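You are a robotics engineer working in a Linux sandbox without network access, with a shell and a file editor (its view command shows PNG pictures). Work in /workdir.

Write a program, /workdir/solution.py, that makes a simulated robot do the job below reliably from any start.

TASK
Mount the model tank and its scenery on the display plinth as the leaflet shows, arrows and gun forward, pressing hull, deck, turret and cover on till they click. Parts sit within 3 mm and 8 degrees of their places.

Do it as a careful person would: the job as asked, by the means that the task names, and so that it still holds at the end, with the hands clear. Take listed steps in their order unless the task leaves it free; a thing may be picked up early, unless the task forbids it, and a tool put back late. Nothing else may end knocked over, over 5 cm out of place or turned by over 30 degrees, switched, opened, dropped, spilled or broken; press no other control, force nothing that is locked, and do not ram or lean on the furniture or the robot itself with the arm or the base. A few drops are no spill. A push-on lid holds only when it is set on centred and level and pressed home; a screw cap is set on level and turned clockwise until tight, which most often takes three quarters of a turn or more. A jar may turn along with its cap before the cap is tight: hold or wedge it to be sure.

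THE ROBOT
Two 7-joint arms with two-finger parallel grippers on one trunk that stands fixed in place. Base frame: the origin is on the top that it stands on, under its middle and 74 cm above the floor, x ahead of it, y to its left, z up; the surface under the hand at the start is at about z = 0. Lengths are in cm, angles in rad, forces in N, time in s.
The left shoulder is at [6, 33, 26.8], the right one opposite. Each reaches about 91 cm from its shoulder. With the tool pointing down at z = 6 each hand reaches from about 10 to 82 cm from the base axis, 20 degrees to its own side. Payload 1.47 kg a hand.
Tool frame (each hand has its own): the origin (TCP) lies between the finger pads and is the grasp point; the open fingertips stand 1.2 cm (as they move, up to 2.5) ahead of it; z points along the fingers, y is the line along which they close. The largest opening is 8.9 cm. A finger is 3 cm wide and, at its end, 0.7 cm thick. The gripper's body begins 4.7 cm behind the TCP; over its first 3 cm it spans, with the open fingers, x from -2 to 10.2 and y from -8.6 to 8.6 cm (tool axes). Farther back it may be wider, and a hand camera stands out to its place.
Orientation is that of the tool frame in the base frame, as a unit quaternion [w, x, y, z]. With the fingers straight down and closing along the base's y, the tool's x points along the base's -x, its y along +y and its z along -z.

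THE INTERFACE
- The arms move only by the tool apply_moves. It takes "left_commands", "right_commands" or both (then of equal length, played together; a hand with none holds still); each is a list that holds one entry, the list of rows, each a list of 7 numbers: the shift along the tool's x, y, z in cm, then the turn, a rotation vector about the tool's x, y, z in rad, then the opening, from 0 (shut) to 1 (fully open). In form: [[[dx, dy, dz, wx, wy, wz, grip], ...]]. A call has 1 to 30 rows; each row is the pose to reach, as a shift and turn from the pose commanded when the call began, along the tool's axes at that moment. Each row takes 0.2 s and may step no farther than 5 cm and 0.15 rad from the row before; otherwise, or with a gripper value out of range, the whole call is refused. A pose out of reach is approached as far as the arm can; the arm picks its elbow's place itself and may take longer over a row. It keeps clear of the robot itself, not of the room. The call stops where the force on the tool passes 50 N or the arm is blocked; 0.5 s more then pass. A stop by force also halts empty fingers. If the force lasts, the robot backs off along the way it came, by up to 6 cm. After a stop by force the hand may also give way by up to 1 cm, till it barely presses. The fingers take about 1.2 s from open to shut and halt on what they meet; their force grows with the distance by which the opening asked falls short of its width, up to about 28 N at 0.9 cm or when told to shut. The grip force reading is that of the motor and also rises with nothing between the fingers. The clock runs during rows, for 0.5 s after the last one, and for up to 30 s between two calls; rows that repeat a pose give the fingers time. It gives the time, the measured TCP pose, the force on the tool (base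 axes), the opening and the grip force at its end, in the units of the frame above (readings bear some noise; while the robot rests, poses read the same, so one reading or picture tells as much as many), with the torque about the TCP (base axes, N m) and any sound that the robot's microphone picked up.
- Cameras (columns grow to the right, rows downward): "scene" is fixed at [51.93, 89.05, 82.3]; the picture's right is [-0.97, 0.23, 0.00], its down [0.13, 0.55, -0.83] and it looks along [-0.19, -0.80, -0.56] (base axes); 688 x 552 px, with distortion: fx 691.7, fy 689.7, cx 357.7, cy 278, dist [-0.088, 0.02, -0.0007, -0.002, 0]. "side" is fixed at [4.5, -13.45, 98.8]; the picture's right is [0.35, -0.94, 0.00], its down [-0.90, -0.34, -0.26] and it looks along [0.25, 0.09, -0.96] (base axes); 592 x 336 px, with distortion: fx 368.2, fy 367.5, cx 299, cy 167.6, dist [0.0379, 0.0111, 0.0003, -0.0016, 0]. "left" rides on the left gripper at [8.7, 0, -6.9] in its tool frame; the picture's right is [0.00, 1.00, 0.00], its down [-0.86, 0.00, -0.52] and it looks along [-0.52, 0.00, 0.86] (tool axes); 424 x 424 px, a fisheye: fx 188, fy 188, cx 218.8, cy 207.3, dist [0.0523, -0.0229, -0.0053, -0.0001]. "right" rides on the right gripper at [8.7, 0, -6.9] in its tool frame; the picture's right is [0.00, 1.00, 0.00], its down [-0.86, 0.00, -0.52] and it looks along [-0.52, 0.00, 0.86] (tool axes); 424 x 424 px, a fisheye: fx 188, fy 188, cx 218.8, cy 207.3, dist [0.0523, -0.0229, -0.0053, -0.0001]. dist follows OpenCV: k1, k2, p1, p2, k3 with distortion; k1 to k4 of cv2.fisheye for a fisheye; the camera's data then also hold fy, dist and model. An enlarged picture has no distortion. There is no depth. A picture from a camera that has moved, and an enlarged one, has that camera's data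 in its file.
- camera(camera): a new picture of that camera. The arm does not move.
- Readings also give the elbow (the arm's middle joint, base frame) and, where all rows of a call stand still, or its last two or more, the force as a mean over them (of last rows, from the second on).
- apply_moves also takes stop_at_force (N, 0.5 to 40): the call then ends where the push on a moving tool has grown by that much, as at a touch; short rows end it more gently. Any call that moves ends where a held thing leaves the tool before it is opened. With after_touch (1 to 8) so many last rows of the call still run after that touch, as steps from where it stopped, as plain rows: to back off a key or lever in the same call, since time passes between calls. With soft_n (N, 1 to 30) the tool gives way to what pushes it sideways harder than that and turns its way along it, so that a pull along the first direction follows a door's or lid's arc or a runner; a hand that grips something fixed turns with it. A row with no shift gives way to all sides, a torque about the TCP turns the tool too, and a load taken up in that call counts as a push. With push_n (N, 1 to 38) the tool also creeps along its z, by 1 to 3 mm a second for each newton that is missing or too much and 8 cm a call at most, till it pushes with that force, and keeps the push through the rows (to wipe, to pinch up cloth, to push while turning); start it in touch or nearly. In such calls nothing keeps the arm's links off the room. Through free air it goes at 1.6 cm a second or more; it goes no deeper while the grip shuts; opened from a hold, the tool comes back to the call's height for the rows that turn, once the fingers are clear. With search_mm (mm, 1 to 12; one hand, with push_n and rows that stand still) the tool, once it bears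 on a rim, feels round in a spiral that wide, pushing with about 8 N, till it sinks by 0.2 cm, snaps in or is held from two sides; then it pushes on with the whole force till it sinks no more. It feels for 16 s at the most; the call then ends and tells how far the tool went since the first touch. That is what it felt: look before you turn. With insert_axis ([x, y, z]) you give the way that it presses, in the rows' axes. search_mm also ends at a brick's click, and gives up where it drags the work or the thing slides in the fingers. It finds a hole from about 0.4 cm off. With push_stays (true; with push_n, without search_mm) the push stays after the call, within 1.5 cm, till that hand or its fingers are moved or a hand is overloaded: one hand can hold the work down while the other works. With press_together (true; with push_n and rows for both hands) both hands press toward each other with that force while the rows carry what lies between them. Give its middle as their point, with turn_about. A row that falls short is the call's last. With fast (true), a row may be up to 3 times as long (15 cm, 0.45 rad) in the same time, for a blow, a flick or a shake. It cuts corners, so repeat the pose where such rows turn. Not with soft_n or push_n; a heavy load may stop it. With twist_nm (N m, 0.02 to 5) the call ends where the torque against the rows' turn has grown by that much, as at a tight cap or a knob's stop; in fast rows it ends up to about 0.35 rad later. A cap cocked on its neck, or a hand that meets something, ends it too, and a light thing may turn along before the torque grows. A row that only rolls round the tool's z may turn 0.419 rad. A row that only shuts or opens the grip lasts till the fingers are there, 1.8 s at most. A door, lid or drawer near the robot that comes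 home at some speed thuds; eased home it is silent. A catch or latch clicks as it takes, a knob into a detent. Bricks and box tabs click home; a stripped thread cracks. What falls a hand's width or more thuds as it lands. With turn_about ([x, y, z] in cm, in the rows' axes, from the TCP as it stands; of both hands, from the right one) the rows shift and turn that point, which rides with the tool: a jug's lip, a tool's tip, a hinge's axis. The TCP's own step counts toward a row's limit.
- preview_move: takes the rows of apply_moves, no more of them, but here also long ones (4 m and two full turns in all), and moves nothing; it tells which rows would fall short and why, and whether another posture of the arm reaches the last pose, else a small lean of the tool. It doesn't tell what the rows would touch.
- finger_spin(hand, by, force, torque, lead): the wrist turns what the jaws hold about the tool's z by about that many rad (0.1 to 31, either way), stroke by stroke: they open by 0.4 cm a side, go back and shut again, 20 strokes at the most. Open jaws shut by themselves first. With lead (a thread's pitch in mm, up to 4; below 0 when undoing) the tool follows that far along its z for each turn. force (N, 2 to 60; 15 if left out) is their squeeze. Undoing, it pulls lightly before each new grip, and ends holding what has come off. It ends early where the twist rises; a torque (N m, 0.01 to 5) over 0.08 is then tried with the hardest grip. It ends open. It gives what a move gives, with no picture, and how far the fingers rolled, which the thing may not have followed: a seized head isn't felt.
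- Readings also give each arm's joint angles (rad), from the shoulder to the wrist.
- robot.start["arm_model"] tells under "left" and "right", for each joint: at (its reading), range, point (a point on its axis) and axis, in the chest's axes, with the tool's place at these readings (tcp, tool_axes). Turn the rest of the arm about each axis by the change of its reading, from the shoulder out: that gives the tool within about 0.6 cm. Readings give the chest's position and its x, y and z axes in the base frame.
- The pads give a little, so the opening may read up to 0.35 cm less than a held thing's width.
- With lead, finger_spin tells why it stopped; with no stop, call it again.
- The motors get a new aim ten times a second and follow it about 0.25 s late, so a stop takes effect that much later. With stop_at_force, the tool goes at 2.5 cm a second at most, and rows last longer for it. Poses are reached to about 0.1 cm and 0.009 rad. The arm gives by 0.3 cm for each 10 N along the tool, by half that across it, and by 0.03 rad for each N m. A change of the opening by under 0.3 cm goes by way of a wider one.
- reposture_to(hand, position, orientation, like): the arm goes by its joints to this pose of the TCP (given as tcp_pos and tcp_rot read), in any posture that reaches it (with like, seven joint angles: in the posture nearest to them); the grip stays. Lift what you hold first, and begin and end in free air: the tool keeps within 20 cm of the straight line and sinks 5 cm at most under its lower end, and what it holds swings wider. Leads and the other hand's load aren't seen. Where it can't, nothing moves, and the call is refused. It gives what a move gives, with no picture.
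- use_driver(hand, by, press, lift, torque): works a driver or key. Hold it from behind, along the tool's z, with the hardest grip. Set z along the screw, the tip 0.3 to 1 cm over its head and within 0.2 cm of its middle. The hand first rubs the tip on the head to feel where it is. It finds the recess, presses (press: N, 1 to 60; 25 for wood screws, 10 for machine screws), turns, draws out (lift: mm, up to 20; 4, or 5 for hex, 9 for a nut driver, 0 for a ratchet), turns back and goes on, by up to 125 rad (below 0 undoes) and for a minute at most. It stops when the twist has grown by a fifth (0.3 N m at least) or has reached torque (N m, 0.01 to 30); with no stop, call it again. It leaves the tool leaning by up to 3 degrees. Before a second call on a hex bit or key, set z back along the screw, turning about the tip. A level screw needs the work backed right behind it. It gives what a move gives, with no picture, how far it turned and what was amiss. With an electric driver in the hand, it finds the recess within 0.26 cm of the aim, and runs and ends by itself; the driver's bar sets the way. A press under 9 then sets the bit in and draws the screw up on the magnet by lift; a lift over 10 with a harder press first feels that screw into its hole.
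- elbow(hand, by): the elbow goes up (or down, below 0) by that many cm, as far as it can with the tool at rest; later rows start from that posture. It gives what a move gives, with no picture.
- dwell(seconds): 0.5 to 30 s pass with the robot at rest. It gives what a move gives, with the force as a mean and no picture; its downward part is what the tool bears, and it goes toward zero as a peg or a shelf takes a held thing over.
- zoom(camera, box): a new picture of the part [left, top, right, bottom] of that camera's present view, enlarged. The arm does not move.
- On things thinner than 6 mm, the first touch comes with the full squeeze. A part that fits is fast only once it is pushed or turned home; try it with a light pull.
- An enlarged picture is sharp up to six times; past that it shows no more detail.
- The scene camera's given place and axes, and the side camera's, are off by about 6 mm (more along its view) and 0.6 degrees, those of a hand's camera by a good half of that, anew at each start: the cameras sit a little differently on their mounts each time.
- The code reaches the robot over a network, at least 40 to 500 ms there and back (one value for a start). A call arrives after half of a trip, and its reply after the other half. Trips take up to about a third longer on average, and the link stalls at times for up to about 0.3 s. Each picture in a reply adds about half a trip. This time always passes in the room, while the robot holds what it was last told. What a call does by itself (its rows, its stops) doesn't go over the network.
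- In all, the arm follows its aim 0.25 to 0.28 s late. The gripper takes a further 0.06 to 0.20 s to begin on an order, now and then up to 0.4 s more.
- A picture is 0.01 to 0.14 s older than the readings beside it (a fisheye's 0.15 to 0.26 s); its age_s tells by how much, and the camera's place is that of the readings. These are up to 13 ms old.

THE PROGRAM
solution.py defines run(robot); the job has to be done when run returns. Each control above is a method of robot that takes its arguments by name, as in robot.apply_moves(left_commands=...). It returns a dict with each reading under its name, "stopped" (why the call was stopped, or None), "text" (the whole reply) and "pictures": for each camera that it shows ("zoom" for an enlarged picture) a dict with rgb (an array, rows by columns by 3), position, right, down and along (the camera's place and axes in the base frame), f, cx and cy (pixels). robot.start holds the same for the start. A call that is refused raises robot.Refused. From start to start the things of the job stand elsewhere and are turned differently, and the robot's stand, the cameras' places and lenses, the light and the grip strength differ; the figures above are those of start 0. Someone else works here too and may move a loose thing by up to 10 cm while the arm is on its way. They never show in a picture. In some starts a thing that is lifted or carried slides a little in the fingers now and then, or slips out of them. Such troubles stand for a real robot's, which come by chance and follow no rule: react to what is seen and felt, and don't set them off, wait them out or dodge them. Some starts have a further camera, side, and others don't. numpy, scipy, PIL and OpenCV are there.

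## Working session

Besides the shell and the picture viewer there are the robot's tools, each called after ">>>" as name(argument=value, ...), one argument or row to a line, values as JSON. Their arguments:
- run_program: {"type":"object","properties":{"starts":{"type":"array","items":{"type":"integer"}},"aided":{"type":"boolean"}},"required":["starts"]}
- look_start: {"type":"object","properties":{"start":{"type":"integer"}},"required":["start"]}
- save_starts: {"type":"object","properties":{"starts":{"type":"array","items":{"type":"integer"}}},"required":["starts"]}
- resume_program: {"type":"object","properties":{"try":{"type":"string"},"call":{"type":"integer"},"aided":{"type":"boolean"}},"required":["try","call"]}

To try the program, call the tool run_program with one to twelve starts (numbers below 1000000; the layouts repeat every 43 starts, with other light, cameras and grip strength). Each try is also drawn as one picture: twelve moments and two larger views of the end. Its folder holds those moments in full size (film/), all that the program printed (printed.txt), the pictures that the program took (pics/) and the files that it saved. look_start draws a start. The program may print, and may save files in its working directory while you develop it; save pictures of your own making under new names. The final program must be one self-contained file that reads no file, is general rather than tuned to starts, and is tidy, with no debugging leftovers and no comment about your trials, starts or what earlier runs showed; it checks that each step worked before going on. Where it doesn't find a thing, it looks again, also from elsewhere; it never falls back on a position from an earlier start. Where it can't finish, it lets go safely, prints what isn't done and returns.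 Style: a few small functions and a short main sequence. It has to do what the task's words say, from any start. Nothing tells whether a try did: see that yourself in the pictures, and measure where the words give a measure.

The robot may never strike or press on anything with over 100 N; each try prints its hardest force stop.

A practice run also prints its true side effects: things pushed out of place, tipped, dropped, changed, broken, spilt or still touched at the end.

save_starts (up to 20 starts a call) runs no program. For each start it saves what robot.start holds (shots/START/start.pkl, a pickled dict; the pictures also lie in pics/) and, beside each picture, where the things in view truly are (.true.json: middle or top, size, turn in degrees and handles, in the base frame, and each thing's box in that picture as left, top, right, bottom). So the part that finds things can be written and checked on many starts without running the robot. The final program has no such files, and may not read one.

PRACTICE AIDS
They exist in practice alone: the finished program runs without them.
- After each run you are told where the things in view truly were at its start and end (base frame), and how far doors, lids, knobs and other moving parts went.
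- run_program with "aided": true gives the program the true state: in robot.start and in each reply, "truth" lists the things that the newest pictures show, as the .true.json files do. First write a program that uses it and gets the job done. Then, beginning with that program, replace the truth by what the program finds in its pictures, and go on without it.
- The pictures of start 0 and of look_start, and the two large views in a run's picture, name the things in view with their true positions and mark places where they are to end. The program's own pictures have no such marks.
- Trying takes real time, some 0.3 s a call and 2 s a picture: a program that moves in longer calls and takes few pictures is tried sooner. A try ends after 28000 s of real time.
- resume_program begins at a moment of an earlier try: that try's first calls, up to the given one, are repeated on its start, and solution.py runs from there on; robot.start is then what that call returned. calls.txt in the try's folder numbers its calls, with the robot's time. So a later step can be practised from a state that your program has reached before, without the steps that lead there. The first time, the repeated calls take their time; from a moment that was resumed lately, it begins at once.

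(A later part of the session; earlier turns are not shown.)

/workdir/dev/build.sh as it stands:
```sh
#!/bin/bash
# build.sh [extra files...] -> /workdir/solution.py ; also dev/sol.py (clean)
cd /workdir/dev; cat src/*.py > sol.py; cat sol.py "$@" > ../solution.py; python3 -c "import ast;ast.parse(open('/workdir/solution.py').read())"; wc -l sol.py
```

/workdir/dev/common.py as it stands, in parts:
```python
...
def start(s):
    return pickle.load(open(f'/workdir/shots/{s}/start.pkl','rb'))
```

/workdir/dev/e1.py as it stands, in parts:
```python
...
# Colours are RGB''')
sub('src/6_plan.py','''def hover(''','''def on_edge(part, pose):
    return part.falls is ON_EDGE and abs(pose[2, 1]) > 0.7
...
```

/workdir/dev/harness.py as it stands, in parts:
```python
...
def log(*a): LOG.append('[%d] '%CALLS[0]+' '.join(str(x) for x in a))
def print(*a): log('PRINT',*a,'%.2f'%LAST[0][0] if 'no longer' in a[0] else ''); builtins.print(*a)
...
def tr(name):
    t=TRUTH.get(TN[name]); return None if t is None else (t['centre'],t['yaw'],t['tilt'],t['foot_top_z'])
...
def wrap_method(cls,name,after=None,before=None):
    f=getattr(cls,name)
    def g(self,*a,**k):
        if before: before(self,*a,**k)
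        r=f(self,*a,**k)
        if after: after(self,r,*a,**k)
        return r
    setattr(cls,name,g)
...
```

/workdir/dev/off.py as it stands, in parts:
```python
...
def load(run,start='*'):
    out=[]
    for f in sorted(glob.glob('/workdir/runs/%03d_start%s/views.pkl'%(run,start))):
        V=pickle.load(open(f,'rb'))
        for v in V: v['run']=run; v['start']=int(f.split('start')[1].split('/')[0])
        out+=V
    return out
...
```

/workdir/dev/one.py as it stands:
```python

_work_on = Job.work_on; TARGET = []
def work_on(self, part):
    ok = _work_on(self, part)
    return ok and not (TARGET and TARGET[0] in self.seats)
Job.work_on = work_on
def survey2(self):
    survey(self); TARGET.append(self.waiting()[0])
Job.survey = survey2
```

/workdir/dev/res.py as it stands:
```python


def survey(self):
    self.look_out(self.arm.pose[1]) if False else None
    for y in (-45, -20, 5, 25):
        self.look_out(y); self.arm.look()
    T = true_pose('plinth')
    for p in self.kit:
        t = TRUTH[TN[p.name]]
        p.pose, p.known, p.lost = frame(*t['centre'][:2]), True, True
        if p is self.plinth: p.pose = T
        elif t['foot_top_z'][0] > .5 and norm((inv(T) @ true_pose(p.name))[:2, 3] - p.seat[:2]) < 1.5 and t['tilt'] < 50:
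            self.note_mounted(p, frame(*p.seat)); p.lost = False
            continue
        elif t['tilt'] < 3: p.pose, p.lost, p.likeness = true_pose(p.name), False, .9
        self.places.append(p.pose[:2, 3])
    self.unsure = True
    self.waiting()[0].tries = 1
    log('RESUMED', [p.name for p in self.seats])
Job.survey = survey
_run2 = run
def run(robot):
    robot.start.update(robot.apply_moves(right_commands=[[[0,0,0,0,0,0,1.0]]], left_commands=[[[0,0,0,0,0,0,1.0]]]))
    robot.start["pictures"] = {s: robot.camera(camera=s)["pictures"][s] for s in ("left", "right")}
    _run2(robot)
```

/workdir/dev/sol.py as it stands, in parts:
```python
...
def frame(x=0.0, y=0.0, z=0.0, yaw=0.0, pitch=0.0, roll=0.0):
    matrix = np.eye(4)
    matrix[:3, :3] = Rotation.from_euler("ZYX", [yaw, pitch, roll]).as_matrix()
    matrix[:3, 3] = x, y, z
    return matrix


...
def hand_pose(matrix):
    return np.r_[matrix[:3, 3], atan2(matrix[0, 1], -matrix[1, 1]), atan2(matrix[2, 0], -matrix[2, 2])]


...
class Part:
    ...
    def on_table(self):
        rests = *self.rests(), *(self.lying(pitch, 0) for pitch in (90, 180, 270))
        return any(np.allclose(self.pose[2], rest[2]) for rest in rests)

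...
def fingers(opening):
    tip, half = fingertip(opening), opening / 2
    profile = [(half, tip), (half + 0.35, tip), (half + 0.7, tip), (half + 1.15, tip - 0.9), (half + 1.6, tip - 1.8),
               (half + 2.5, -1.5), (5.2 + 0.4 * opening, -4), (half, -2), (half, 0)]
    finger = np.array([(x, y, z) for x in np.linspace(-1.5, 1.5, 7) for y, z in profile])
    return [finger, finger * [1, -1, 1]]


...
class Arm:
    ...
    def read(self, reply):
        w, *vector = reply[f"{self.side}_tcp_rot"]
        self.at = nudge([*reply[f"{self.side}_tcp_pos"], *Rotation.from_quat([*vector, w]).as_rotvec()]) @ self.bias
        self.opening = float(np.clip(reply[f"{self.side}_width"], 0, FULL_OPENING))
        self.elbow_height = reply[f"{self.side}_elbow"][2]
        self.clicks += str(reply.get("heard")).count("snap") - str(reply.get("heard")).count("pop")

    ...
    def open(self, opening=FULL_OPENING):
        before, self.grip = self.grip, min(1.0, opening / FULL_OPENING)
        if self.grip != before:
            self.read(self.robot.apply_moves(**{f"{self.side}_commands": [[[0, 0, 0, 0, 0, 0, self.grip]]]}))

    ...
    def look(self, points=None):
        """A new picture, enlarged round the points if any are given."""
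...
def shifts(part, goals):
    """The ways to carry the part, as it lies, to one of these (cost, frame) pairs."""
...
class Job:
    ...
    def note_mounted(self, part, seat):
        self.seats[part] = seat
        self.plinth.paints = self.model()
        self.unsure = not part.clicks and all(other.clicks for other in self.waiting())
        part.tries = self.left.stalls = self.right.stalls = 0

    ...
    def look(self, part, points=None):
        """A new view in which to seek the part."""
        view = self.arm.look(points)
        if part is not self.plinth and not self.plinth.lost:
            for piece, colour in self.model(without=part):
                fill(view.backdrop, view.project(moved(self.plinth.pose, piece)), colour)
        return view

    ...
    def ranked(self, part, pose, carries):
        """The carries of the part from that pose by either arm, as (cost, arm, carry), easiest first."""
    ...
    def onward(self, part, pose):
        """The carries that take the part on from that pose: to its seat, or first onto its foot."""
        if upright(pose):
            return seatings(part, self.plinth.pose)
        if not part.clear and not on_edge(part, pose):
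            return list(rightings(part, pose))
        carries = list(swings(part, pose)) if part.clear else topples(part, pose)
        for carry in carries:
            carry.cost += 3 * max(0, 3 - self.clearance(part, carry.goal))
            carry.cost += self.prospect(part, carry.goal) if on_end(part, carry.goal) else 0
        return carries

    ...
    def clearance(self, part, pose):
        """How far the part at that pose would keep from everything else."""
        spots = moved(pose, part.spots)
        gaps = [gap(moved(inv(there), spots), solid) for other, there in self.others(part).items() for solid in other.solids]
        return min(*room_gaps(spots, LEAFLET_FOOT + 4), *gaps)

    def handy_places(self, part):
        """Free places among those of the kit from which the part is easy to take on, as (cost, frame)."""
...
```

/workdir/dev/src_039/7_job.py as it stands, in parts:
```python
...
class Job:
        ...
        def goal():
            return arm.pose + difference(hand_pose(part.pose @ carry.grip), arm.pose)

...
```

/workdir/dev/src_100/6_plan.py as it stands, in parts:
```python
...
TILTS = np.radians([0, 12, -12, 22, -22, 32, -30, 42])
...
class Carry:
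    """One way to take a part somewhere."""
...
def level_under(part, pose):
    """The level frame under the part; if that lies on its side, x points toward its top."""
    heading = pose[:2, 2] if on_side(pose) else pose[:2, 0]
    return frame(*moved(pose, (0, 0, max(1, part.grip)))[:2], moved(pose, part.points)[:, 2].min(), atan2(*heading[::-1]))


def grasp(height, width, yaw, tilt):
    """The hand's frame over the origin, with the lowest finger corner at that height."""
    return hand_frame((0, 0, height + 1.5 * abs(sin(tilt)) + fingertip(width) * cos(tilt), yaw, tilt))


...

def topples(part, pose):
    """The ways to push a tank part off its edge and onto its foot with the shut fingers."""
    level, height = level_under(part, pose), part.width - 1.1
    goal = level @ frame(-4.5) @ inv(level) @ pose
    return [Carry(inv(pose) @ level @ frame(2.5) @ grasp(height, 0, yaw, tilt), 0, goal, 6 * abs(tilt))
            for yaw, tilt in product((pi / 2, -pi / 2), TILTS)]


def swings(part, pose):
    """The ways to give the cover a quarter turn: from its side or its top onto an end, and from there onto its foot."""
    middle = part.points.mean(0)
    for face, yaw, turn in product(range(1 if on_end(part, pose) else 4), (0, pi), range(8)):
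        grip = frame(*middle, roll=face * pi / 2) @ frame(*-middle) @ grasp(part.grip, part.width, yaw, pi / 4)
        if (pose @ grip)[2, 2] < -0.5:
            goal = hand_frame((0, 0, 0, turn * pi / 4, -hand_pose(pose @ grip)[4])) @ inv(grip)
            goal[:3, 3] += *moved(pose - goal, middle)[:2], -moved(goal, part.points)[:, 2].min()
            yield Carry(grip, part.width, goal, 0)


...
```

```bash
cd /workdir; ls runs/101_start1109; wc -l runs/101_start1109/calls.txt; grep -n "stop\|force" runs/101_start1109/calls.txt | cut -c1-250 | tail -42 | head -60; sed -n 290,300p runs/101_start1109/calls.txt | cut -c1-250; grep -h "make_room True" -B6 runs/*/log.txt | cut -c1-200 | tail -70
```

```text
calls.txt
film
film.png
log.txt
pics
printed.txt
solution.py
views.pkl
453 runs/101_start1109/calls.txt
290 596.6 s apply_moves
291 596.6 s zoom
292 596.8 s preview_move
293 600.8 s apply_moves
294 600.9 s zoom
295 602.4 s apply_moves
296 602.5 s preview_move
297 607.5 s apply_moves
298 607.6 s zoom
299 609.0 s apply_moves
300 612.5 s apply_moves
[24] choose 9 None
[24] choose 9 None
[37] calibrated right [-0.125 -0.23  -0.537 -0.002 -0.001  0.   ] ('err', [0.0, 0.02, 0.0, -0.02])
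[38] choose 9 ('right', [28.27, -0.72, 2.15, 1.64, 0.0], [28.45, -1.13, 2.15, 1.64, 0.0], np.float64(0.1))
[41] measure plinth 0.91 fit moved 0.06 ('err', [-0.06, 0.01, 0.0, 0.03])
[46] MOVED display plinth [28.8, -8.7, 1.2] -86.0 -> [25.8, -9.0, 1.2] -86.0 0
[48] WARN make_room True ([25.8, -9.0, 1.2], -86.0, 0, [0.0, 2.4]) ([34.3, -8.0, 0.7], -102.0, 0, [0.0, 1.5])
--
[621] choose 9 None
[621] choose 9 None
[622] choose 9 ('right', [32.58, -17.94, 2.15, 1.59, 0.0], [32.58, -17.94, 2.15, 1.59, 0.0], np.float64(0.2))
[625] measure plinth 0.92 fit moved 0.15 ('err', [0.01, 0.15, 0.0, -0.16])
[630] MOVED display plinth [32.6, -26.0, 1.2] -89.0 -> [34.3, -26.1, 1.2] -89.0 0
[630] WARN guard [-1.25 -0.06  0.01] 8 F [0.0, -0.4, 1.0]
[632] WARN make_room True ([34.3, -26.1, 1.2], -89.0, 0, [0.0, 2.4]) ([26.1, -29.8, 2.1], -97.0, 90, [0.0, 4.1])
--
[528] choose 9 None
[528] choose 9 None
[529] choose 9 ('right', [20.41, 4.25, 2.15, 1.59, 0.0], [20.41, 4.25, 2.15, 1.59, 0.0], np.float64(0.1))
[532] measure plinth 0.90 fit moved 0.15 ('err', [-0.02, -0.08, 0.0, 0.08])
[537] MOVED display plinth [20.6, -3.8, 1.2] 91.0 -> [20.7, -0.8, 1.2] 91.0 0
[537] MOVED model turret [20.3, -14.9, 1.5] 1.0 -> [20.3, -15.4, 0.7] 1.0 180
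[539] WARN make_room True ([20.7, -0.8, 1.2], 91.0, 0, [0.0, 2.4]) ([20.3, -15.4, 0.7], 1.0, 180, [0.0, 1.5])
--
[394] choose 9 None
[394] choose 9 None
[395] choose 9 ('right', [22.1, -7.04, 2.15, -0.04, 0.0], [22.1, -7.04, 2.15, -0.04, 0.0], np.float64(0.2))
[398] measure plinth 0.85 fit moved 0.15 ('err', [-0.05, 0.01, 0.0, 0.01])
[403] MOVED display plinth [18.1, -6.9, 1.2] -2.0 -> [15.2, -6.9, 1.2] -2.0 0
[403] MOVED model deck [29.9, -10.2, 0.8] 69.0 -> [29.9, -10.3, 0.5] 69.0 0
[405] WARN make_room True ([15.2, -6.9, 1.2], -2.0, 0, [0.0, 2.4]) ([29.9, -10.3, 0.5], 69.0, 0, [0.0, 1.0])
--
[207] choose 9 None
[207] choose 9 None
[208] choose 9 ('right', [21.86, -7.03, 2.15, -0.03, 0.0], [21.86, -7.03, 2.15, -0.03, 0.0], np.float64(0.2))
[211] measure plinth 0.93 fit moved 0.02 ('err', [0.05, -0.02, 0.0, -0.51])
[216] MOVED display plinth [17.8, -7.0, 1.2] -1.0 -> [14.7, -6.9, 1.2] -1.0 0
[216] MOVED model deck [29.9, -10.2, 0.8] 70.0 -> [30.0, -10.2, 0.5] 70.0 0
[218] WARN make_room True ([14.7, -6.9, 1.2], -1.0, 0, [0.0, 2.4]) ([30.0, -10.2, 0.5], 70.0, 0, [0.0, 1.0])
--
[119] measure plinth 0.95 fit moved 0.08 ('err', [0.03, -0.06, 0.0, -0.32])
[121] choose 9 None
[122] choose 13 ('right', [30.32, -4.12, 2.96, 2.09, 0.21], [28.95, 6.3, 2.96, 2.36, 0.21], np.float64(3.7))
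[123] choose 9 ('right', [37.02, -4.32, 2.15, 0.69, 0.0], [37.02, -4.32, 2.15, 0.69, 0.0], np.float64(0.0))
[126] measure plinth 0.90 fit moved 0.04 ('err', [-0.01, -0.07, 0.0, -0.36])
[131] MOVED display plinth [30.8, -9.4, 1.2] 40.0 -> [32.7, -11.8, 1.2] 40.0 0
[133] WARN make_room True ([32.7, -11.8, 1.2], 40.0, 0, [0.0, 2.4]) ([30.3, -4.0, 0.9], 121.0, 180, [0.0, 1.8])
```

```bash
cd /workdir/dev; python3 - <<'E'
p='src/6_plan.py'; s=open(p).read()
a=s.index('def topples'); b=s.index('def swings')
s=s[:a]+'''def topples(part, pose):
    """The ways to push a tank part off its edge, to either side, with the flank of the shut fingers."""
    for side, yaw, tilt in product((0, pi), (0, pi), TILTS[:3]):
        level = level_under(part, pose) @ frame(yaw=side)
        grip = inv(pose) @ level @ frame(3.4) @ grasp(part.width - 1.2, 0, yaw, tilt)
        yield Carry(grip, 0, level @ frame(-4.8) @ inv(level) @ pose, 6 * abs(tilt) + 0.3 * side)


'''+s[b:]
open(p,'w').write(s)
E
cat > top.py <<'E'

MOST_TRIES = 6
wrap_method(Job,'topple',lambda j,r,p,c:(j.arm.look(),log('TOPPLED',tr(p.name))))
E
./build.sh harness.py res.py one.py top.py; sed -n 335,345p ../runs/101_start1109/calls.txt; python3 - <<'E'
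import re
n=0
for i,l in enumerate(open('/workdir/runs/101_start1109/calls.txt')):
    k=int(l.split()[0])
    if k>247 and 'preview' not in l:
        n+=1
        if n in (80,81,82,105): print(n,l.strip())
E
```

```text
1380 sol.py
335 696.5 s apply_moves
336 698.4 s apply_moves
337 700.2 s apply_moves
338 704.6 s apply_moves
339 704.7 s camera
340 708.6 s apply_moves
341 708.7 s zoom
342 712.4 s apply_moves
343 712.4 s zoom
344 726.8 s apply_moves
345 726.9 s preview_move
80 335 696.5 s apply_moves
81 336 698.4 s apply_moves
82 337 700.2 s apply_moves
105 361 769.9 s apply_moves
```

>>> resume_program(
  try="101_start1109",
  call=336,
  aided=true,
)

```text
start 1109: the program ran to its end; ended at 747 s after 31 calls; force stops 0; side effects: none; picture: runs/102_start1109/film.png
truly, at the start (base frame, cm): display plinth middle [28.6, -2.8, 1.2], turned 14.0 degrees; miniature brick wall middle [43.4, -27.2, 1.2], turned 48.0 degrees; name plate middle [31.5, -15.7, 1.0], turned -38.0 degrees; miniature fir tree middle [46.9, 17.8, 2.1], turned 150.0 degrees; miniature oil drums middle [42.0, -10.2, 0.9], turned -154.0 degrees; tracked lower hull middle [21.1, -30.8, 0.9], turned 110.0 degrees; model deck middle [29.8, -26.7, 0.5], turned -91.0 degrees; model turret middle [17.5, -17.1, 0.7], turned -58.0 degrees; clear display cover middle [39.2, 10.0, 2.9], turned -5.0 degrees; display case leaflet middle [64.4, -6.6, 13.3], turned -91.0 degrees; toy tank carton middle [67.0, 29.1, 15.0], turned -92.0 degrees; toy tank carton middle [67.0, 29.5, 5.0], turned -89.0 degrees
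truly, at the end (base frame, cm): display plinth middle [29.0, -2.6, 1.2], turned 16.0 degrees; miniature brick wall middle [21.6, -2.9, 2.5], turned 16.0 degrees; name plate middle [22.9, -6.2, 2.3], turned 16.0 degrees; miniature fir tree middle [36.4, 0.9, 3.4], turned 166.0 degrees; miniature oil drums middle [37.0, -1.6, 2.2], turned 16.0 degrees; tracked lower hull middle [29.8, -2.3, 2.7], turned 16.0 degrees; model deck middle [24.4, -11.5, 2.0], turned 45.0 degrees; model turret middle [17.5, -17.1, 0.7], turned -58.0 degrees; clear display cover middle [39.2, 10.0, 2.9], turned -5.0 degrees; display case leaflet middle [64.4, -6.6, 13.3], turned -91.0 degrees; toy tank carton middle [67.0, 29.1, 15.0], turned -92.0 degrees; commander figure middle [45.0, 46.0, 1.7], turned -90.0 degrees
CRASH
```

```bash
cd /workdir; cat dev/src_098/*.py > solution.py; cat runs/102_start1109/log.txt | cut -c1-230 | head -80
```

```text
[0] ===== wall t 0
[9] RESUMED ['wall', 'name plate', 'drums', 'tree', 'hull']
[15] inspect plinth [29. -2.] 0.93  ('err', [-0.14, 0.42, 0.0, -1.0])
[17] measure plinth 0.91 fit moved 0.15 ('err', [0.1, 0.51, 0.0, 0.01])
[19] WARN in_seat name plate 0.41 ('off', [0.04, 0.02, -0.0, -0.0], 'tilt', 0)
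[22] DONE wall ('off', [0.0, 0.05, -0.0, -0.0], 'tilt', 0)
[22] ===== deck t 734.8
[28] inspect deck [ 23. -11.] 0.87  ([24.64, -11.49, 0.0, -45.0], 'lying', ([24.4, -11.5, 2.0], 45.0, 90, [-0.1, 4.1]))
[28] choose 9 None
[28] CRASH Traceback (most recent call last):
  File "solution.py", line 1482, in run
    try: _run(Spy(robot))
         ~~~~^^^^^^^^^^^^
  File "solution.py", line 1374, in run
    while job.waiting() and job.work_on(job.waiting()[0]):
                            ~~~~~~~~~~~^^^^^^^^^^^^^^^^^^
  File "solution.py", line 1515, in work_on
    ok = _work_on(self, part)
  File "solution.py", line 1425, in g
    r=f(self,*a,**k)
  File "solution.py", line 1369, in work_on
    return self.attempt(self.tackle, part) or any(self.attempt(self.recover, part) for _ in range(3))
           ~~~~~~~~~~~~^^^^^^^^^^^^^^^^^^^
  File "solution.py", line 1358, in attempt
    step(*arguments)
    ~~~~^^^^^^^^^^^^
  File "solution.py", line 1341, in tackle
    self.advance(part)
    ~~~~~~~~~~~~^^^^^^
  File "solution.py", line 1318, in advance
    carry = direct or self.choose(part, shifts(part, self.handy_places(part)), limit)
                                                     ~~~~~~~~~~~~~~~~~^^^^^^
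  File "solution.py", line 1142, in handy_places
    options = [(self.prospect(part, pose) + 0.01 * norm(pose - part.pose), pose)
                ~~~~~~~~~~~~~^^^^^^^^^^^^
  File "solution.py", line 1127, in prospect
    options = self.ranked(part, pose, self.onward(part, pose)[::3]) if part.on_table() else [[0]]
                                      ~~~~~~~~~~~~~~~~~~~~~~~^^^^^
TypeError: 'generator' object is not subscriptable

[28] END real 47 cpu 20 pics 16
```

```bash
cd /workdir/dev; sed -i 's/        carries = list(swings(part, pose)) if part.clear else topples(part, pose)/        carries = list(swings(part, pose) if part.clear else topples(part, pose))/' src/7_job.py; cat src/*.py > sol.py; cat stub.py | head -30; cat > z9.py <<'E'
import pickle, numpy as np
from sol import *
class R: start=pickle.load(open('/workdir/shots/0/start.pkl','rb'))
j=Job(R())
V=pickle.load(open('/workdir/runs/102_start1109/views.pkl','rb'))
for p in j.kit: p.pose=V[-1]['poses'][p.name]; p.known=True; p.lost=False
for p in j.parts[:5]: j.note_mounted(p,frame(*p.seat))
d=j.parts[5]
j.places=[np.array(x) for x in [(28.6,-2.8),(43.4,-27.2),(31.5,-15.7),(46.9,17.8),(42,-10.2),(21.1,-30.8),(29.8,-26.7),(17.5,-17.1),(39.2,10)]]
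for c,a,k in j.ranked(d,d.pose,j.onward(d,d.pose))[:12]:
    print(round(c,1),a.side,round(k.cost,1),hand_pose(d.pose@k.grip).round(2),hand_pose(k.goal@k.grip).round(2),round(j.clearance(d,k.goal),1))
for c,p in j.handy_places(d): print(round(c,1),p[:2,3].round(1))
E
python3 z9.py
```

```text
# ================================================================ STUBS (truth)
def lookout(y): return (27,y-8.7,27,pi/2,0)
def _survey(self):
    self.use(self.right)
    for y in (-48,-20,8):
        self.right.travel(lookout(y)); self.right.look()
    for p in self.kit: p.pose=true_pose(p.name)
def _find(self,part):
    self.use(self.right); part.pose=true_pose(part.name)
    if part.pose is None: raise Setback('unseen '+part.name)
    if not self.right.load: self.right.open(FULL_OPENING)
    self.right.travel(lookout(np.clip(part.pose[1,3]+6,-52,8)))
    self.right.look(moved(part.pose,part.points)); part.pose=true_pose(part.name)
def _measure(self,arm,part):
    old=part.pose
    view=arm.look(moved(part.pose,part.points),arm.load_pieces() if arm.load and arm.load.name!='cover' else [])
    t=true_pose(part.name)
    if norm(t[:2,3]-old[:2,3])>1: part.pose=t; raise Setback('moved')
    part.pose=fit(view,part,t)
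    if part.name=='tree': part.pose[:3,:3]=old[:3,:3]
    log('measure',part.name,brief(part.pose)[:4],'err',brief(inv(t)@part.pose)[[0,1,3]],'sup %.2f'%support(view,part,part.pose))
def _feel(self,arm):
    view=arm.look(moved(arm.at@arm.hold,arm.load.points))
    t=TRUTH[TN[arm.load.name]]
    log('feel',arm.load.name,moved(inv(arm.at@arm.hold),t['centre']).round(2),'tilt',t['tilt'],'w',arm.opening,'q',arm.robot.last[arm.side+'_joint angles'])
def _check(self,arm,part):
    arm.look(moved(part.pose,part.points))
def _recover(self,part):
1.3 right 0.0 [ 24.4  -11.5    2.87   0.     0.  ] [29.77 -1.85  6.14  0.28  0.  ] -0.0
1.9 right 0.0 [ 24.4  -11.5    2.87   3.14   0.  ] [29.77 -1.85  6.14 -2.86  0.  ] -0.0
2.2 left 0.0 [ 24.4  -11.5    2.87   0.     0.  ] [29.77 -1.85  6.14  0.28  0.  ] -0.0
2.3 left 0.0 [ 24.4  -11.5    2.87   3.14   0.  ] [29.77 -1.85  6.14 -2.86  0.  ] -0.0
2.4 right 1.3 [ 24.4  -11.5    3.13   0.    -0.21] [29.77 -1.85  6.4   0.28 -0.21] -0.0
2.5 right 1.3 [ 24.4  -11.5    3.13  -0.     0.21] [29.77 -1.85  6.4   0.28  0.21] -0.0
2.8 right 1.3 [ 24.4  -11.5    3.13   3.14  -0.21] [29.77 -1.85  6.4  -2.86 -0.21] -0.0
3.3 left 1.3 [ 24.4  -11.5    3.13   0.    -0.21] [29.77 -1.85  6.4   0.28 -0.21] -0.0
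3.4 right 2.3 [ 24.4  -11.5    3.26   0.    -0.38] [29.77 -1.85  6.53  0.28 -0.38] -0.0
3.4 left 1.3 [ 24.4  -11.5    3.13  -0.     0.21] [29.77 -1.85  6.4   0.28  0.21] -0.0
3.5 left 1.3 [ 24.4  -11.5    3.13   3.14  -0.21] [29.77 -1.85  6.4  -2.86 -0.21] -0.0
3.5 left 1.3 [ 24.4  -11.5    3.13   3.14   0.21] [29.77 -1.85  6.4  -2.86  0.21] -0.0
0.8 [ 31.5 -15.7]
0.9 [ 29.8 -13.6]
0.9 [ 31.5 -15.7]
0.9 [ 36. -15.]
0.9 [ 35.9 -18.4]
0.9 [ 36. -15.]
0.9 [ 35.9 -18.4]
0.9 [ 36.8 -13. ]
```

```bash
cd /workdir/dev; sed -i 's/^d=j.parts\[5\]/d=j.parts[5]; d.pose=frame(24.64,-11.49,0,pi\/4)@d.lying(0,90)/' z9.py; python3 z9.py
```

```text
1.3 right 0.9 [22.24 -9.09  5.19  2.36  0.  ] [ 25.63 -12.48   5.19   2.36   0.  ] 3.5
1.4 right 0.9 [22.24 -9.09  5.19 -0.79  0.  ] [ 25.63 -12.48   5.19  -0.79   0.  ] 3.5
1.9 left 0.9 [22.24 -9.09  5.19 -0.79  0.  ] [ 25.63 -12.48   5.19  -0.79   0.  ] 3.5
2.5 right 2.2 [22.24 -9.09  5.44  2.36 -0.21] [ 25.63 -12.48   5.44   2.36  -0.21] 3.5
2.6 right 2.2 [22.24 -9.09  5.44 -0.79  0.21] [ 25.63 -12.48   5.44  -0.79   0.21] 3.5
2.7 right 2.2 [22.24 -9.09  5.44 -0.79 -0.21] [ 25.63 -12.48   5.44  -0.79  -0.21] 3.5
2.8 right 2.2 [22.24 -9.09  5.44  2.36  0.21] [ 25.63 -12.48   5.44   2.36   0.21] 3.5
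3.1 left 2.2 [22.24 -9.09  5.44 -0.79  0.21] [ 25.63 -12.48   5.44  -0.79   0.21] 3.5
3.3 left 2.2 [22.24 -9.09  5.44 -0.79 -0.21] [ 25.63 -12.48   5.44  -0.79  -0.21] 3.5
8.9 left 2.2 [22.24 -9.09  5.44  2.36 -0.21] [ 25.63 -12.48   5.44   2.36  -0.21] 3.5
9.5 left 0.9 [22.24 -9.09  5.19  2.36  0.  ] [ 25.63 -12.48   5.19   2.36   0.  ] 3.5
10.0 right 9.7 [ 27.04 -13.89   5.19   2.36   0.  ] [ 23.65 -10.5    5.19   2.36   0.  ] -0.2
0.1 [ 30.8 -16.4]
0.1 [ 32.2 -15. ]
0.2 [ 35.3 -15.7]
0.2 [ 36.7 -14.3]
0.2 [ 32.3 -19.8]
0.2 [ 31.4 -20.5]
0.2 [ 30.5 -15.7]
0.2 [ 30.6 -20.5]
```

```bash
cd /workdir/dev; ./build.sh harness.py res.py one.py top.py
```

```text
1380 sol.py
```

>>> resume_program(
  try="101_start1109",
  call=336,
  aided=true,
)

```text
start 1109: the program ran to its end; ended at 999 s after 129 calls; force stops 0; side effects: none; picture: runs/103_start1109/film.png
truly, at the start (base frame, cm): display plinth middle [28.6, -2.8, 1.2], turned 14.0 degrees; miniature brick wall middle [43.4, -27.2, 1.2], turned 48.0 degrees; name plate middle [31.5, -15.7, 1.0], turned -38.0 degrees; miniature fir tree middle [46.9, 17.8, 2.1], turned 150.0 degrees; miniature oil drums middle [42.0, -10.2, 0.9], turned -154.0 degrees; tracked lower hull middle [21.1, -30.8, 0.9], turned 110.0 degrees; model deck middle [29.8, -26.7, 0.5], turned -91.0 degrees; model turret middle [17.5, -17.1, 0.7], turned -58.0 degrees; clear display cover middle [39.2, 10.0, 2.9], turned -5.0 degrees; display case leaflet middle [64.4, -6.6, 13.3], turned -91.0 degrees; toy tank carton middle [67.0, 29.1, 15.0], turned -92.0 degrees; toy tank carton middle [67.0, 29.5, 5.0], turned -89.0 degrees
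truly, at the end (base frame, cm): display plinth middle [29.0, -2.6, 1.2], turned 16.0 degrees; miniature brick wall middle [21.6, -2.9, 2.5], turned 16.0 degrees; name plate middle [22.9, -6.2, 2.3], turned 16.0 degrees; miniature fir tree middle [36.4, 0.9, 3.4], turned 166.0 degrees; miniature oil drums middle [37.0, -1.6, 2.2], turned 16.0 degrees; tracked lower hull middle [29.8, -2.3, 2.7], turned 16.0 degrees; model deck middle [30.8, -14.6, 0.5], turned 49.0 degrees; model turret middle [17.5, -17.1, 0.7], turned -58.0 degrees; clear display cover middle [39.2, 10.0, 2.9], turned -5.0 degrees; toy tank carton middle [67.0, 29.1, 15.0], turned -92.0 degrees; commander figure middle [45.0, 46.0, 1.7], turned -90.0 degrees
Not mounted: deck, turret, cover.
```

```bash
cd /workdir; cat dev/src_098/*.py > solution.py; cat runs/103_start1109/log.txt | cut -c1-230 | head -80
```

```text
[0] ===== wall t 0
[9] RESUMED ['wall', 'name plate', 'drums', 'tree', 'hull']
[15] inspect plinth [29. -2.] 0.93  ('err', [-0.14, 0.41, 0.0, -1.0])
[17] measure plinth 0.91 fit moved 0.15 ('err', [0.07, 0.51, 0.0, 0.02])
[19] WARN in_seat name plate 0.40 ('off', [0.04, 0.02, -0.0, -0.0], 'tilt', 0)
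[22] DONE wall ('off', [0.0, 0.05, -0.0, -0.0], 'tilt', 0)
[22] ===== deck t 734.6
[28] inspect deck [ 23. -11.] 0.86 LOW ([24.64, -11.47, 0.0, -45.0], 'lying', ([24.4, -11.5, 2.0], 45.0, 90, [-0.1, 4.1]))
[41] calibrated right [ 0.323 -0.089  0.3   -0.009 -0.002 -0.005] ('err', [0.02, 0.06, 0.0, 0.05])
[42] choose 9 ('right', [22.23, -9.07, 5.19, 2.36, 0.0], [25.63, -12.46, 5.19, 2.36, 0.0], np.float64(1.8))
[45] measure deck 0.83 fit moved 0.13 ([24.76, -11.76, -0.0, -44.64], 'lying', ([24.4, -11.5, 2.0], 45.0, 90, [-0.1, 4.1]))
[48] MOVED model deck [24.4, -11.5, 2.0] 45.0 -> [25.7, -12.9, 0.5] 44.0 180
[50] TOPPLED ([25.7, -12.9, 0.5], 44.0, 180, [0.0, 1.0])
[57] inspect deck [ 26. -13.] 0.96  ([25.74, -12.82, 0.0, -135.0], 'lying', ([25.7, -12.9, 0.5], 44.0, 180, [0.0, 1.0]))
[57] choose 9 None
[57] choose 11 None
[57] WARN make_room False ([29.0, -2.6, 1.2], 16.0, 0, [0.0, 2.4]) ([25.7, -12.9, 0.5], 44.0, 180, [0.0, 1.0])
[58] choose 44.9801917310497 ('right', [26.43, -12.14, 3.68, 0.79, 0.21], [31.97, -14.44, 3.68, 0.79, 0.21], np.float64(7.4))
[61] measure deck 0.87 fit moved 0.12 ([25.76, -12.77, 0.0, -135.62], 'lying', ([25.7, -12.9, 0.5], 44.0, 180, [0.0, 1.0]))
[64]    touch 0.38 [1.3, -0.4, 0.6] 0 ('off', [-6.83, -8.9, -3.27, 28.0], 'tilt', 180)
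[65] MOVED model deck [25.7, -12.8, 0.5] 44.0 -> [27.4, -13.3, 0.5] 45.0 180
[66] DRAGGED [ 31.29 -15.12   1.  ] ([27.4, -13.3, 0.5], 45.0, 180, [0.0, 1.0])
[73] inspect deck [ 27. -13.] 0.97  ([27.49, -13.18, 0.0, -135.0], 'lying', ([27.4, -13.3, 0.5], 45.0, 180, [0.0, 1.0]))
[73] choose 9 None
[73] choose 12 None
[74] choose 44.91639176873939 ('right', [28.46, -13.18, 3.68, 0.0, 0.21], [34.46, -13.18, 3.68, 0.0, 0.21], np.float64(7.5))
[77] measure deck 0.89 fit moved 0.13 ([27.43, -13.18, 0.0, -134.72], 'lying', ([27.4, -13.3, 0.5], 45.0, 180, [0.0, 1.0]))
[80]    touch 0.43 [0.1, -0.8, 0.7] 0 ('off', [-5.34, -9.84, -3.27, 29.0], 'tilt', 180)
[81] MOVED model deck [27.4, -13.3, 0.5] 45.0 -> [30.6, -13.2, 1.4] 46.0 150
[82] MOVED model deck [30.6, -13.2, 1.4] 46.0 -> [30.5, -13.1, 0.5] 46.0 180
[82] DRAGGED [ 33.49 -13.18   1.  ] ([30.5, -13.1, 0.5], 46.0, 180, [0.0, 1.0])
[89] inspect deck [ 30. -13.] 0.96  ([30.5, -13.08, 0.0, -135.0], 'lying', ([30.5, -13.1, 0.5], 46.0, 180, [0.0, 1.0]))
[89] choose 9 None
[89] choose 13 None
[89] WARN make_room False ([29.0, -2.6, 1.2], 16.0, 0, [0.0, 2.4]) ([30.5, -13.1, 0.5], 46.0, 180, [0.0, 1.0])
[90] choose 45.11866698620432 ('right', [31.18, -12.4, 3.68, 0.79, 0.21], [37.18, -12.4, 3.68, 0.79, 0.21], np.float64(7.6))
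[93] measure deck 0.87 fit moved 0.07 ([30.56, -13.05, 0.0, -133.71], 'lying', ([30.5, -13.1, 0.5], 46.0, 180, [0.0, 1.0]))
[96]    touch 0.44 [0.0, 0.5, 1.9] 0 ('off', [-2.3, -10.51, -3.27, 30.0], 'tilt', 180)
[97] MOVED model deck [30.5, -13.1, 0.5] 46.0 -> [34.5, -13.1, 0.5] 48.0 180
[98] DRAGGED [ 36.5  -13.08   1.  ] ([34.4, -13.1, 0.5], 48.0, 180, [0.0, 1.0])
[105] inspect deck [ 34. -13.] 0.97  ([34.5, -13.06, 0.0, 50.0], 'lying', ([34.4, -13.1, 0.5], 48.0, 180, [0.0, 1.0]))
[105] choose 9 None
[105] choose 14 None
[106] choose 45.27783516800301 ('right', [35.18, -12.38, 3.68, 0.79, 0.21], [29.64, -14.68, 3.68, 0.79, 0.21], np.float64(7.7))
[109] measure deck 0.87 fit moved 0.03 ([34.51, -13.04, -0.0, 48.89], 'lying', ([34.4, -13.1, 0.5], 48.0, 180, [0.0, 1.0]))
[112]    touch 0.41 [1.1, -0.2, -0.2] 0 ('off', [1.54, -11.61, -3.27, 32.0], 'tilt', 180)
[113] MOVED model deck [34.5, -13.1, 0.5] 48.0 -> [30.8, -14.6, 0.5] 49.0 180
[114] DRAGGED [ 28.96 -15.36   1.  ] ([30.8, -14.6, 0.5], 49.0, 180, [0.0, 1.0])
[114] GAVE UP deck ([30.8, -14.6, 0.5], 49.0, 180, [0.0, 1.0])
[115] PRINT Not mounted: deck, turret, cover. 
[115] END real 197 cpu 45 pics 40
```

```bash
cd /workdir/dev; python3 - <<'E'
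s=open('z9.py').read()
s=s[:s.index('d=j.parts[5]')]+'''
V=pickle.load(open('/workdir/runs/103_start1109/views.pkl','rb'))
d=j.parts[5]; d.pose=V[-1]['poses']['deck']; print(d.pose.round(3), d.on_table())
j.places=[np.array(x) for x in [(28.6,-2.8),(43.4,-27.2),(31.5,-15.7),(46.9,17.8),(42,-10.2),(21.1,-30.8),(29.8,-26.7),(17.5,-17.1),(39.2,10)]]
for places in j.places,[np.array(x) for x in [(29,-2.6),(24.4,-11.5),(17.5,-17.1),(39.2,10)]]:
  j.places=places
  for c,a,k in j.ranked(d,d.pose,j.onward(d,d.pose))[:12]:
    print(round(c,1),a.side,round(k.cost,1),hand_pose(d.pose@k.grip).round(2),hand_pose(k.goal@k.grip).round(2),round(j.clearance(d,k.goal),1))
  H=j.handy_places(d)
  for c,p in H: print(round(c,1),p[:2,3].round(1))
  print([round(o[0],1) for o in j.ranked(d,d.pose,shifts(d,H))[:5]])
'''
open('z10.py','w').write(s)
E
python3 z10.py; grep -l "deck.*180" ../runs/*/log.txt | head -20
```

```text
[[  0.643   0.766   0.     34.5  ]
 [  0.766  -0.643  -0.    -13.062]
 [  0.      0.     -1.      1.   ]
 [  0.      0.      0.      1.   ]] True
20.4 right 0.6 [ 33.6  -14.14   2.7    0.87   0.98] [ 36.45 -10.74   5.08   0.87  -0.98] 6.5
23.6 right 0.0 [ 33.42 -14.35   2.51   0.87   1.12] [ 36.4  -10.79   5.4    0.87  -0.84] 6.5
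30.6 left 0.6 [ 33.6  -14.14   2.7    0.87   0.98] [ 36.45 -10.74   5.08   0.87  -0.98] 6.5
31.9 left 0.0 [ 35.58 -11.78   2.51  -2.27   1.12] [ 32.6  -15.33   5.4   -2.27  -0.84] 6.2
33.8 right 0.0 [ 35.58 -11.78   2.51  -2.27   1.12] [ 32.6  -15.33   5.4   -2.27  -0.84] 6.2
34.2 right 0.6 [ 35.4  -11.98   2.7   -2.27   0.98] [ 32.55 -15.38   5.08  -2.27  -0.98] 6.2
36.1 left 0.6 [ 35.4  -11.98   2.7   -2.27   0.98] [ 32.55 -15.38   5.08  -2.27  -0.98] 6.2
38.0 left 0.0 [ 33.42 -14.35   2.51   0.87   1.12] [ 36.4  -10.79   5.4    0.87  -0.84] 6.5
0.5 [ 32.3 -29. ]
0.5 [ 30.5 -22.1]
0.5 [ 36.6 -26.9]
0.5 [ 32.2 -29. ]
0.6 [ 36.6 -27. ]
1.0 [ 30.4 -22.2]
1.0 [ 35.9 -18.5]
1.1 [ 31.5 -20.5]
[np.float64(0.7), np.float64(0.7), np.float64(0.7), np.float64(0.7), np.float64(0.7)]
20.4 right 0.6 [ 33.6  -14.14   2.7    0.87   0.98] [ 36.45 -10.74   5.08   0.87  -0.98] 6.5
23.6 right 0.0 [ 33.42 -14.35   2.51   0.87   1.12] [ 36.4  -10.79   5.4    0.87  -0.84] 6.5
30.6 left 0.6 [ 33.6  -14.14   2.7    0.87   0.98] [ 36.45 -10.74   5.08   0.87  -0.98] 6.5
31.9 left 0.0 [ 35.58 -11.78   2.51  -2.27   1.12] [ 32.6  -15.33   5.4   -2.27  -0.84] 6.2
33.8 right 0.0 [ 35.58 -11.78   2.51  -2.27   1.12] [ 32.6  -15.33   5.4   -2.27  -0.84] 6.2
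34.2 right 0.6 [ 35.4  -11.98   2.7   -2.27   0.98] [ 32.55 -15.38   5.08  -2.27  -0.98] 6.2
36.1 left 0.6 [ 35.4  -11.98   2.7   -2.27   0.98] [ 32.55 -15.38   5.08  -2.27  -0.98] 6.2
38.0 left 0.0 [ 33.42 -14.35   2.51   0.87   1.12] [ 36.4  -10.79   5.4    0.87  -0.84] 6.5
4.6 [ 24.4 -11.5]
4.8 [ 24.4 -11.5]
[np.float64(5.1), np.float64(5.5), np.float64(6.1), np.float64(6.1), np.float64(6.2)]
../runs/044_start4/log.txt
../runs/045_start4/log.txt
../runs/045_start9/log.txt
../runs/046_start32/log.txt
../runs/046_start37/log.txt
../runs/047_start70/log.txt
../runs/050_start103/log.txt
../runs/051_start189/log.txt
../runs/052_start215/log.txt
../runs/052_start217/log.txt
../runs/083_start2/log.txt
../runs/083_start23/log.txt
../runs/103_start1109/log.txt
```

```bash
cd /workdir/dev; cat >> top.py <<'E'
def survey3(self):
    survey2(self)
    self.places = [np.array(x) for x in [(28.6,-2.8),(43.4,-27.2),(31.5,-15.7),(46.9,17.8),(42,-10.2),(21.1,-30.8),(29.8,-26.7),(17.5,-17.1),(39.2,10)]]
Job.survey = survey3
E
./build.sh harness.py res.py one.py top.py
```

```text
1380 sol.py
```

>>> resume_program(
  try="101_start1109",
  call=336,
  aided=true,
)

```text
start 1109: the program ran to its end; ended at 1002 s after 143 calls; force stops 0; side effects: none; picture: runs/104_start1109/film.png
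truly, at the start (base frame, cm): display plinth middle [28.6, -2.8, 1.2], turned 14.0 degrees; miniature brick wall middle [43.4, -27.2, 1.2], turned 48.0 degrees; name plate middle [31.5, -15.7, 1.0], turned -38.0 degrees; miniature fir tree middle [46.9, 17.8, 2.1], turned 150.0 degrees; miniature oil drums middle [42.0, -10.2, 0.9], turned -154.0 degrees; tracked lower hull middle [21.1, -30.8, 0.9], turned 110.0 degrees; model deck middle [29.8, -26.7, 0.5], turned -91.0 degrees; model turret middle [17.5, -17.1, 0.7], turned -58.0 degrees; clear display cover middle [39.2, 10.0, 2.9], turned -5.0 degrees; display case leaflet middle [64.4, -6.6, 13.3], turned -91.0 degrees; toy tank carton middle [67.0, 29.1, 15.0], turned -92.0 degrees; toy tank carton middle [67.0, 29.5, 5.0], turned -89.0 degrees
truly, at the end (base frame, cm): display plinth middle [29.0, -2.7, 1.2], turned 16.0 degrees; miniature brick wall middle [21.7, -3.0, 2.5], turned 16.0 degrees; name plate middle [22.9, -6.3, 2.3], turned 16.0 degrees; miniature fir tree middle [36.4, 0.7, 3.4], turned 166.0 degrees; miniature oil drums middle [37.1, -1.8, 2.2], turned 16.0 degrees; tracked lower hull middle [29.8, -2.5, 2.7], turned 16.0 degrees; model deck middle [29.8, -2.5, 3.8], turned 16.0 degrees; model turret middle [17.5, -17.1, 0.7], turned -58.0 degrees; clear display cover middle [39.2, 10.0, 2.9], turned -5.0 degrees; toy tank carton middle [67.0, 29.1, 15.0], turned -92.0 degrees; commander figure middle [45.0, 46.0, 1.7], turned -90.0 degrees
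Not mounted: turret, cover.
```

```bash
cd /workdir; cat dev/src_098/*.py > solution.py; cat runs/104_start1109/log.txt | cut -c1-230 | tail -n +8 | head -80
```

```text
[28] inspect deck [ 23. -11.] 0.87 LOW ([24.64, -11.48, 0.0, -45.0], 'lying', ([24.4, -11.5, 2.0], 45.0, 90, [-0.1, 4.1]))
[41] calibrated right [ 0.319 -0.088  0.319 -0.009 -0.002 -0.004] ('err', [0.03, 0.06, 0.0, -0.01])
[42] choose 9 ('right', [22.23, -9.08, 5.19, 2.36, 0.0], [25.63, -12.47, 5.19, 2.36, 0.0], np.float64(1.8))
[45] measure deck 0.83 fit moved 0.11 ([24.75, -11.75, 0.0, -44.7], 'lying', ([24.4, -11.5, 2.0], 45.0, 90, [-0.1, 4.1]))
[48] MOVED model deck [24.4, -11.5, 2.0] 45.0 -> [25.6, -12.8, 0.5] 44.0 180
[50] TOPPLED ([25.6, -12.8, 0.5], 44.0, 180, [0.0, 1.0])
[57] inspect deck [ 26. -13.] 0.96  ([25.74, -12.73, 0.0, -135.0], 'lying', ([25.6, -12.8, 0.5], 44.0, 180, [0.0, 1.0]))
[57] choose 9 None
[58] choose 11 ('right', [25.74, -12.73, 2.5, 0.79, 0.0], [32.25, -29.0, 2.5, 1.57, 0.0], np.float64(0.7))
[61] measure deck 0.97 fit moved 0.02 ([25.72, -12.73, 0.0, -135.68], 'lying', ([25.6, -12.8, 0.5], 44.0, 180, [0.0, 1.0]))
[64] measure deck 0.96 fit moved 0.11 ([25.8, -12.65, 0.0, -135.71], 'lying', ([25.6, -12.8, 0.5], 44.0, 180, [0.0, 1.0]))
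[68] MOVED model deck [25.6, -12.8, 0.5] 45.0 -> [25.7, -12.8, 1.3] 45.0 180
[69] picked w 3.95 27.0 3.33
[72]    touch 0.01 [-0.2, 0.2, 0.1] 0 ('off', [-5.11, -26.45, -3.27, 74.0], 'tilt', 180)
[74] put_down [  32.25  -29.      1.    -90.      0.   -180.  ] ([32.2, -29.2, 0.5], 90.0, 180, [0.0, 1.0])
[81] inspect deck [ 32. -29.] 0.98  ([32.25, -29.05, 0.0, -90.0], 'lying', ([32.2, -29.2, 0.5], 90.0, 180, [0.0, 1.0]))
[82] choose 9 ('right', [32.25, -30.73, 2.51, 1.57, 1.12], [32.25, -26.09, 5.4, 1.57, -0.84], np.float64(0.3))
[85] measure deck 0.95 fit moved 0.04 ([32.29, -29.18, -0.0, -89.4], 'lying', ([32.2, -29.2, 0.5], 90.0, 180, [0.0, 1.0]))
[88] measure deck 0.93 fit moved 0.02 ([32.27, -29.17, 0.0, -89.5], 'lying', ([32.2, -29.2, 0.5], 90.0, 180, [0.0, 1.0]))
[92] MOVED model deck [32.3, -29.2, 0.5] 91.0 -> [32.3, -29.3, 1.3] 91.0 180
[93] picked w 3.98 27.5 3.36
[94] SLID deck [   0.04    0.04   -0.01 -112.  ] hand tilt -0.84 z 12.8 tilt 68
[96]    touch 0.00 [0.2, 0.6, 0.6] 0 ('off', [-4.84, -25.9, -3.27, -106.0], 'tilt', 68)
[97] MOVED model deck [32.3, -28.6, 4.6] -90.0 -> [32.3, -25.2, 0.5] -90.0 0
[98] put_down [ 32.25 -28.13   4.43  90.   -67.67   0.  ] ([32.3, -25.2, 0.5], -90.0, 0, [0.0, 1.0])
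[105] inspect deck [ 32. -25.] 0.97  ('err', [0.07, -0.05, 0.0, -0.0])
[106] choose 9 ('right', [32.25, -25.27, 2.87, -1.57, 0.0], [29.83, -2.3, 6.14, 0.28, 0.0], np.float64(0.9))
[110] measure deck 0.96 fit moved 0.11 ('err', [0.06, -0.04, 0.0, 0.41])
[113] measure deck 0.96 fit moved 0.13 ('err', [0.07, -0.07, 0.0, 0.23])
[117] MOVED model deck [32.2, -25.2, 0.5] -90.0 -> [32.3, -25.2, 1.4] -90.0 0
[118] picked w 3.95 27.1 3.33
[120] measure plinth 0.72 fit moved 0.02 ('err', [0.02, 0.04, 0.0, 0.08])
[123] MOVED model deck [29.9, -2.5, 5.0] 16.0 -> [29.8, -2.5, 4.0] 16.0 0
[123]    touch -0.35 [-0.4, 0.2, -0.1] 0 ('off', [-0.05, -0.12, 0.23, -0.0], 'tilt', 0)
[124] light grip 6.5
[125] MOVED model deck [29.8, -2.5, 4.0] 16.0 -> [29.7, -2.5, 3.8] 16.0 0
[125]    touch 0.00 [0.3, -0.5, -3.1] 1 ('off', [-0.12, -0.0, 0.03, -0.0], 'tilt', 0)
[129] DONE deck ('off', [-0.03, -0.03, 0.03, -0.0], 'tilt', 0)
[130] PRINT Not mounted: turret, cover. 
[130] END real 236 cpu 37 pics 41
```

```bash
cd /workdir/dev; ./build.sh; cp -r src src_105; md5sum ../solution.py; python3 -m pyflakes ../solution.py 2>&1 | head; grep -n "open(\|pickle\|truth\|start [0-9]" ../solution.py | grep -v "arm.open\|self.open\|def open"
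```

```text
1380 sol.py
40bb15cdd8ad2bae663b3357f38cc6d3  ../solution.py
python3.13: No module named pyflakes
```

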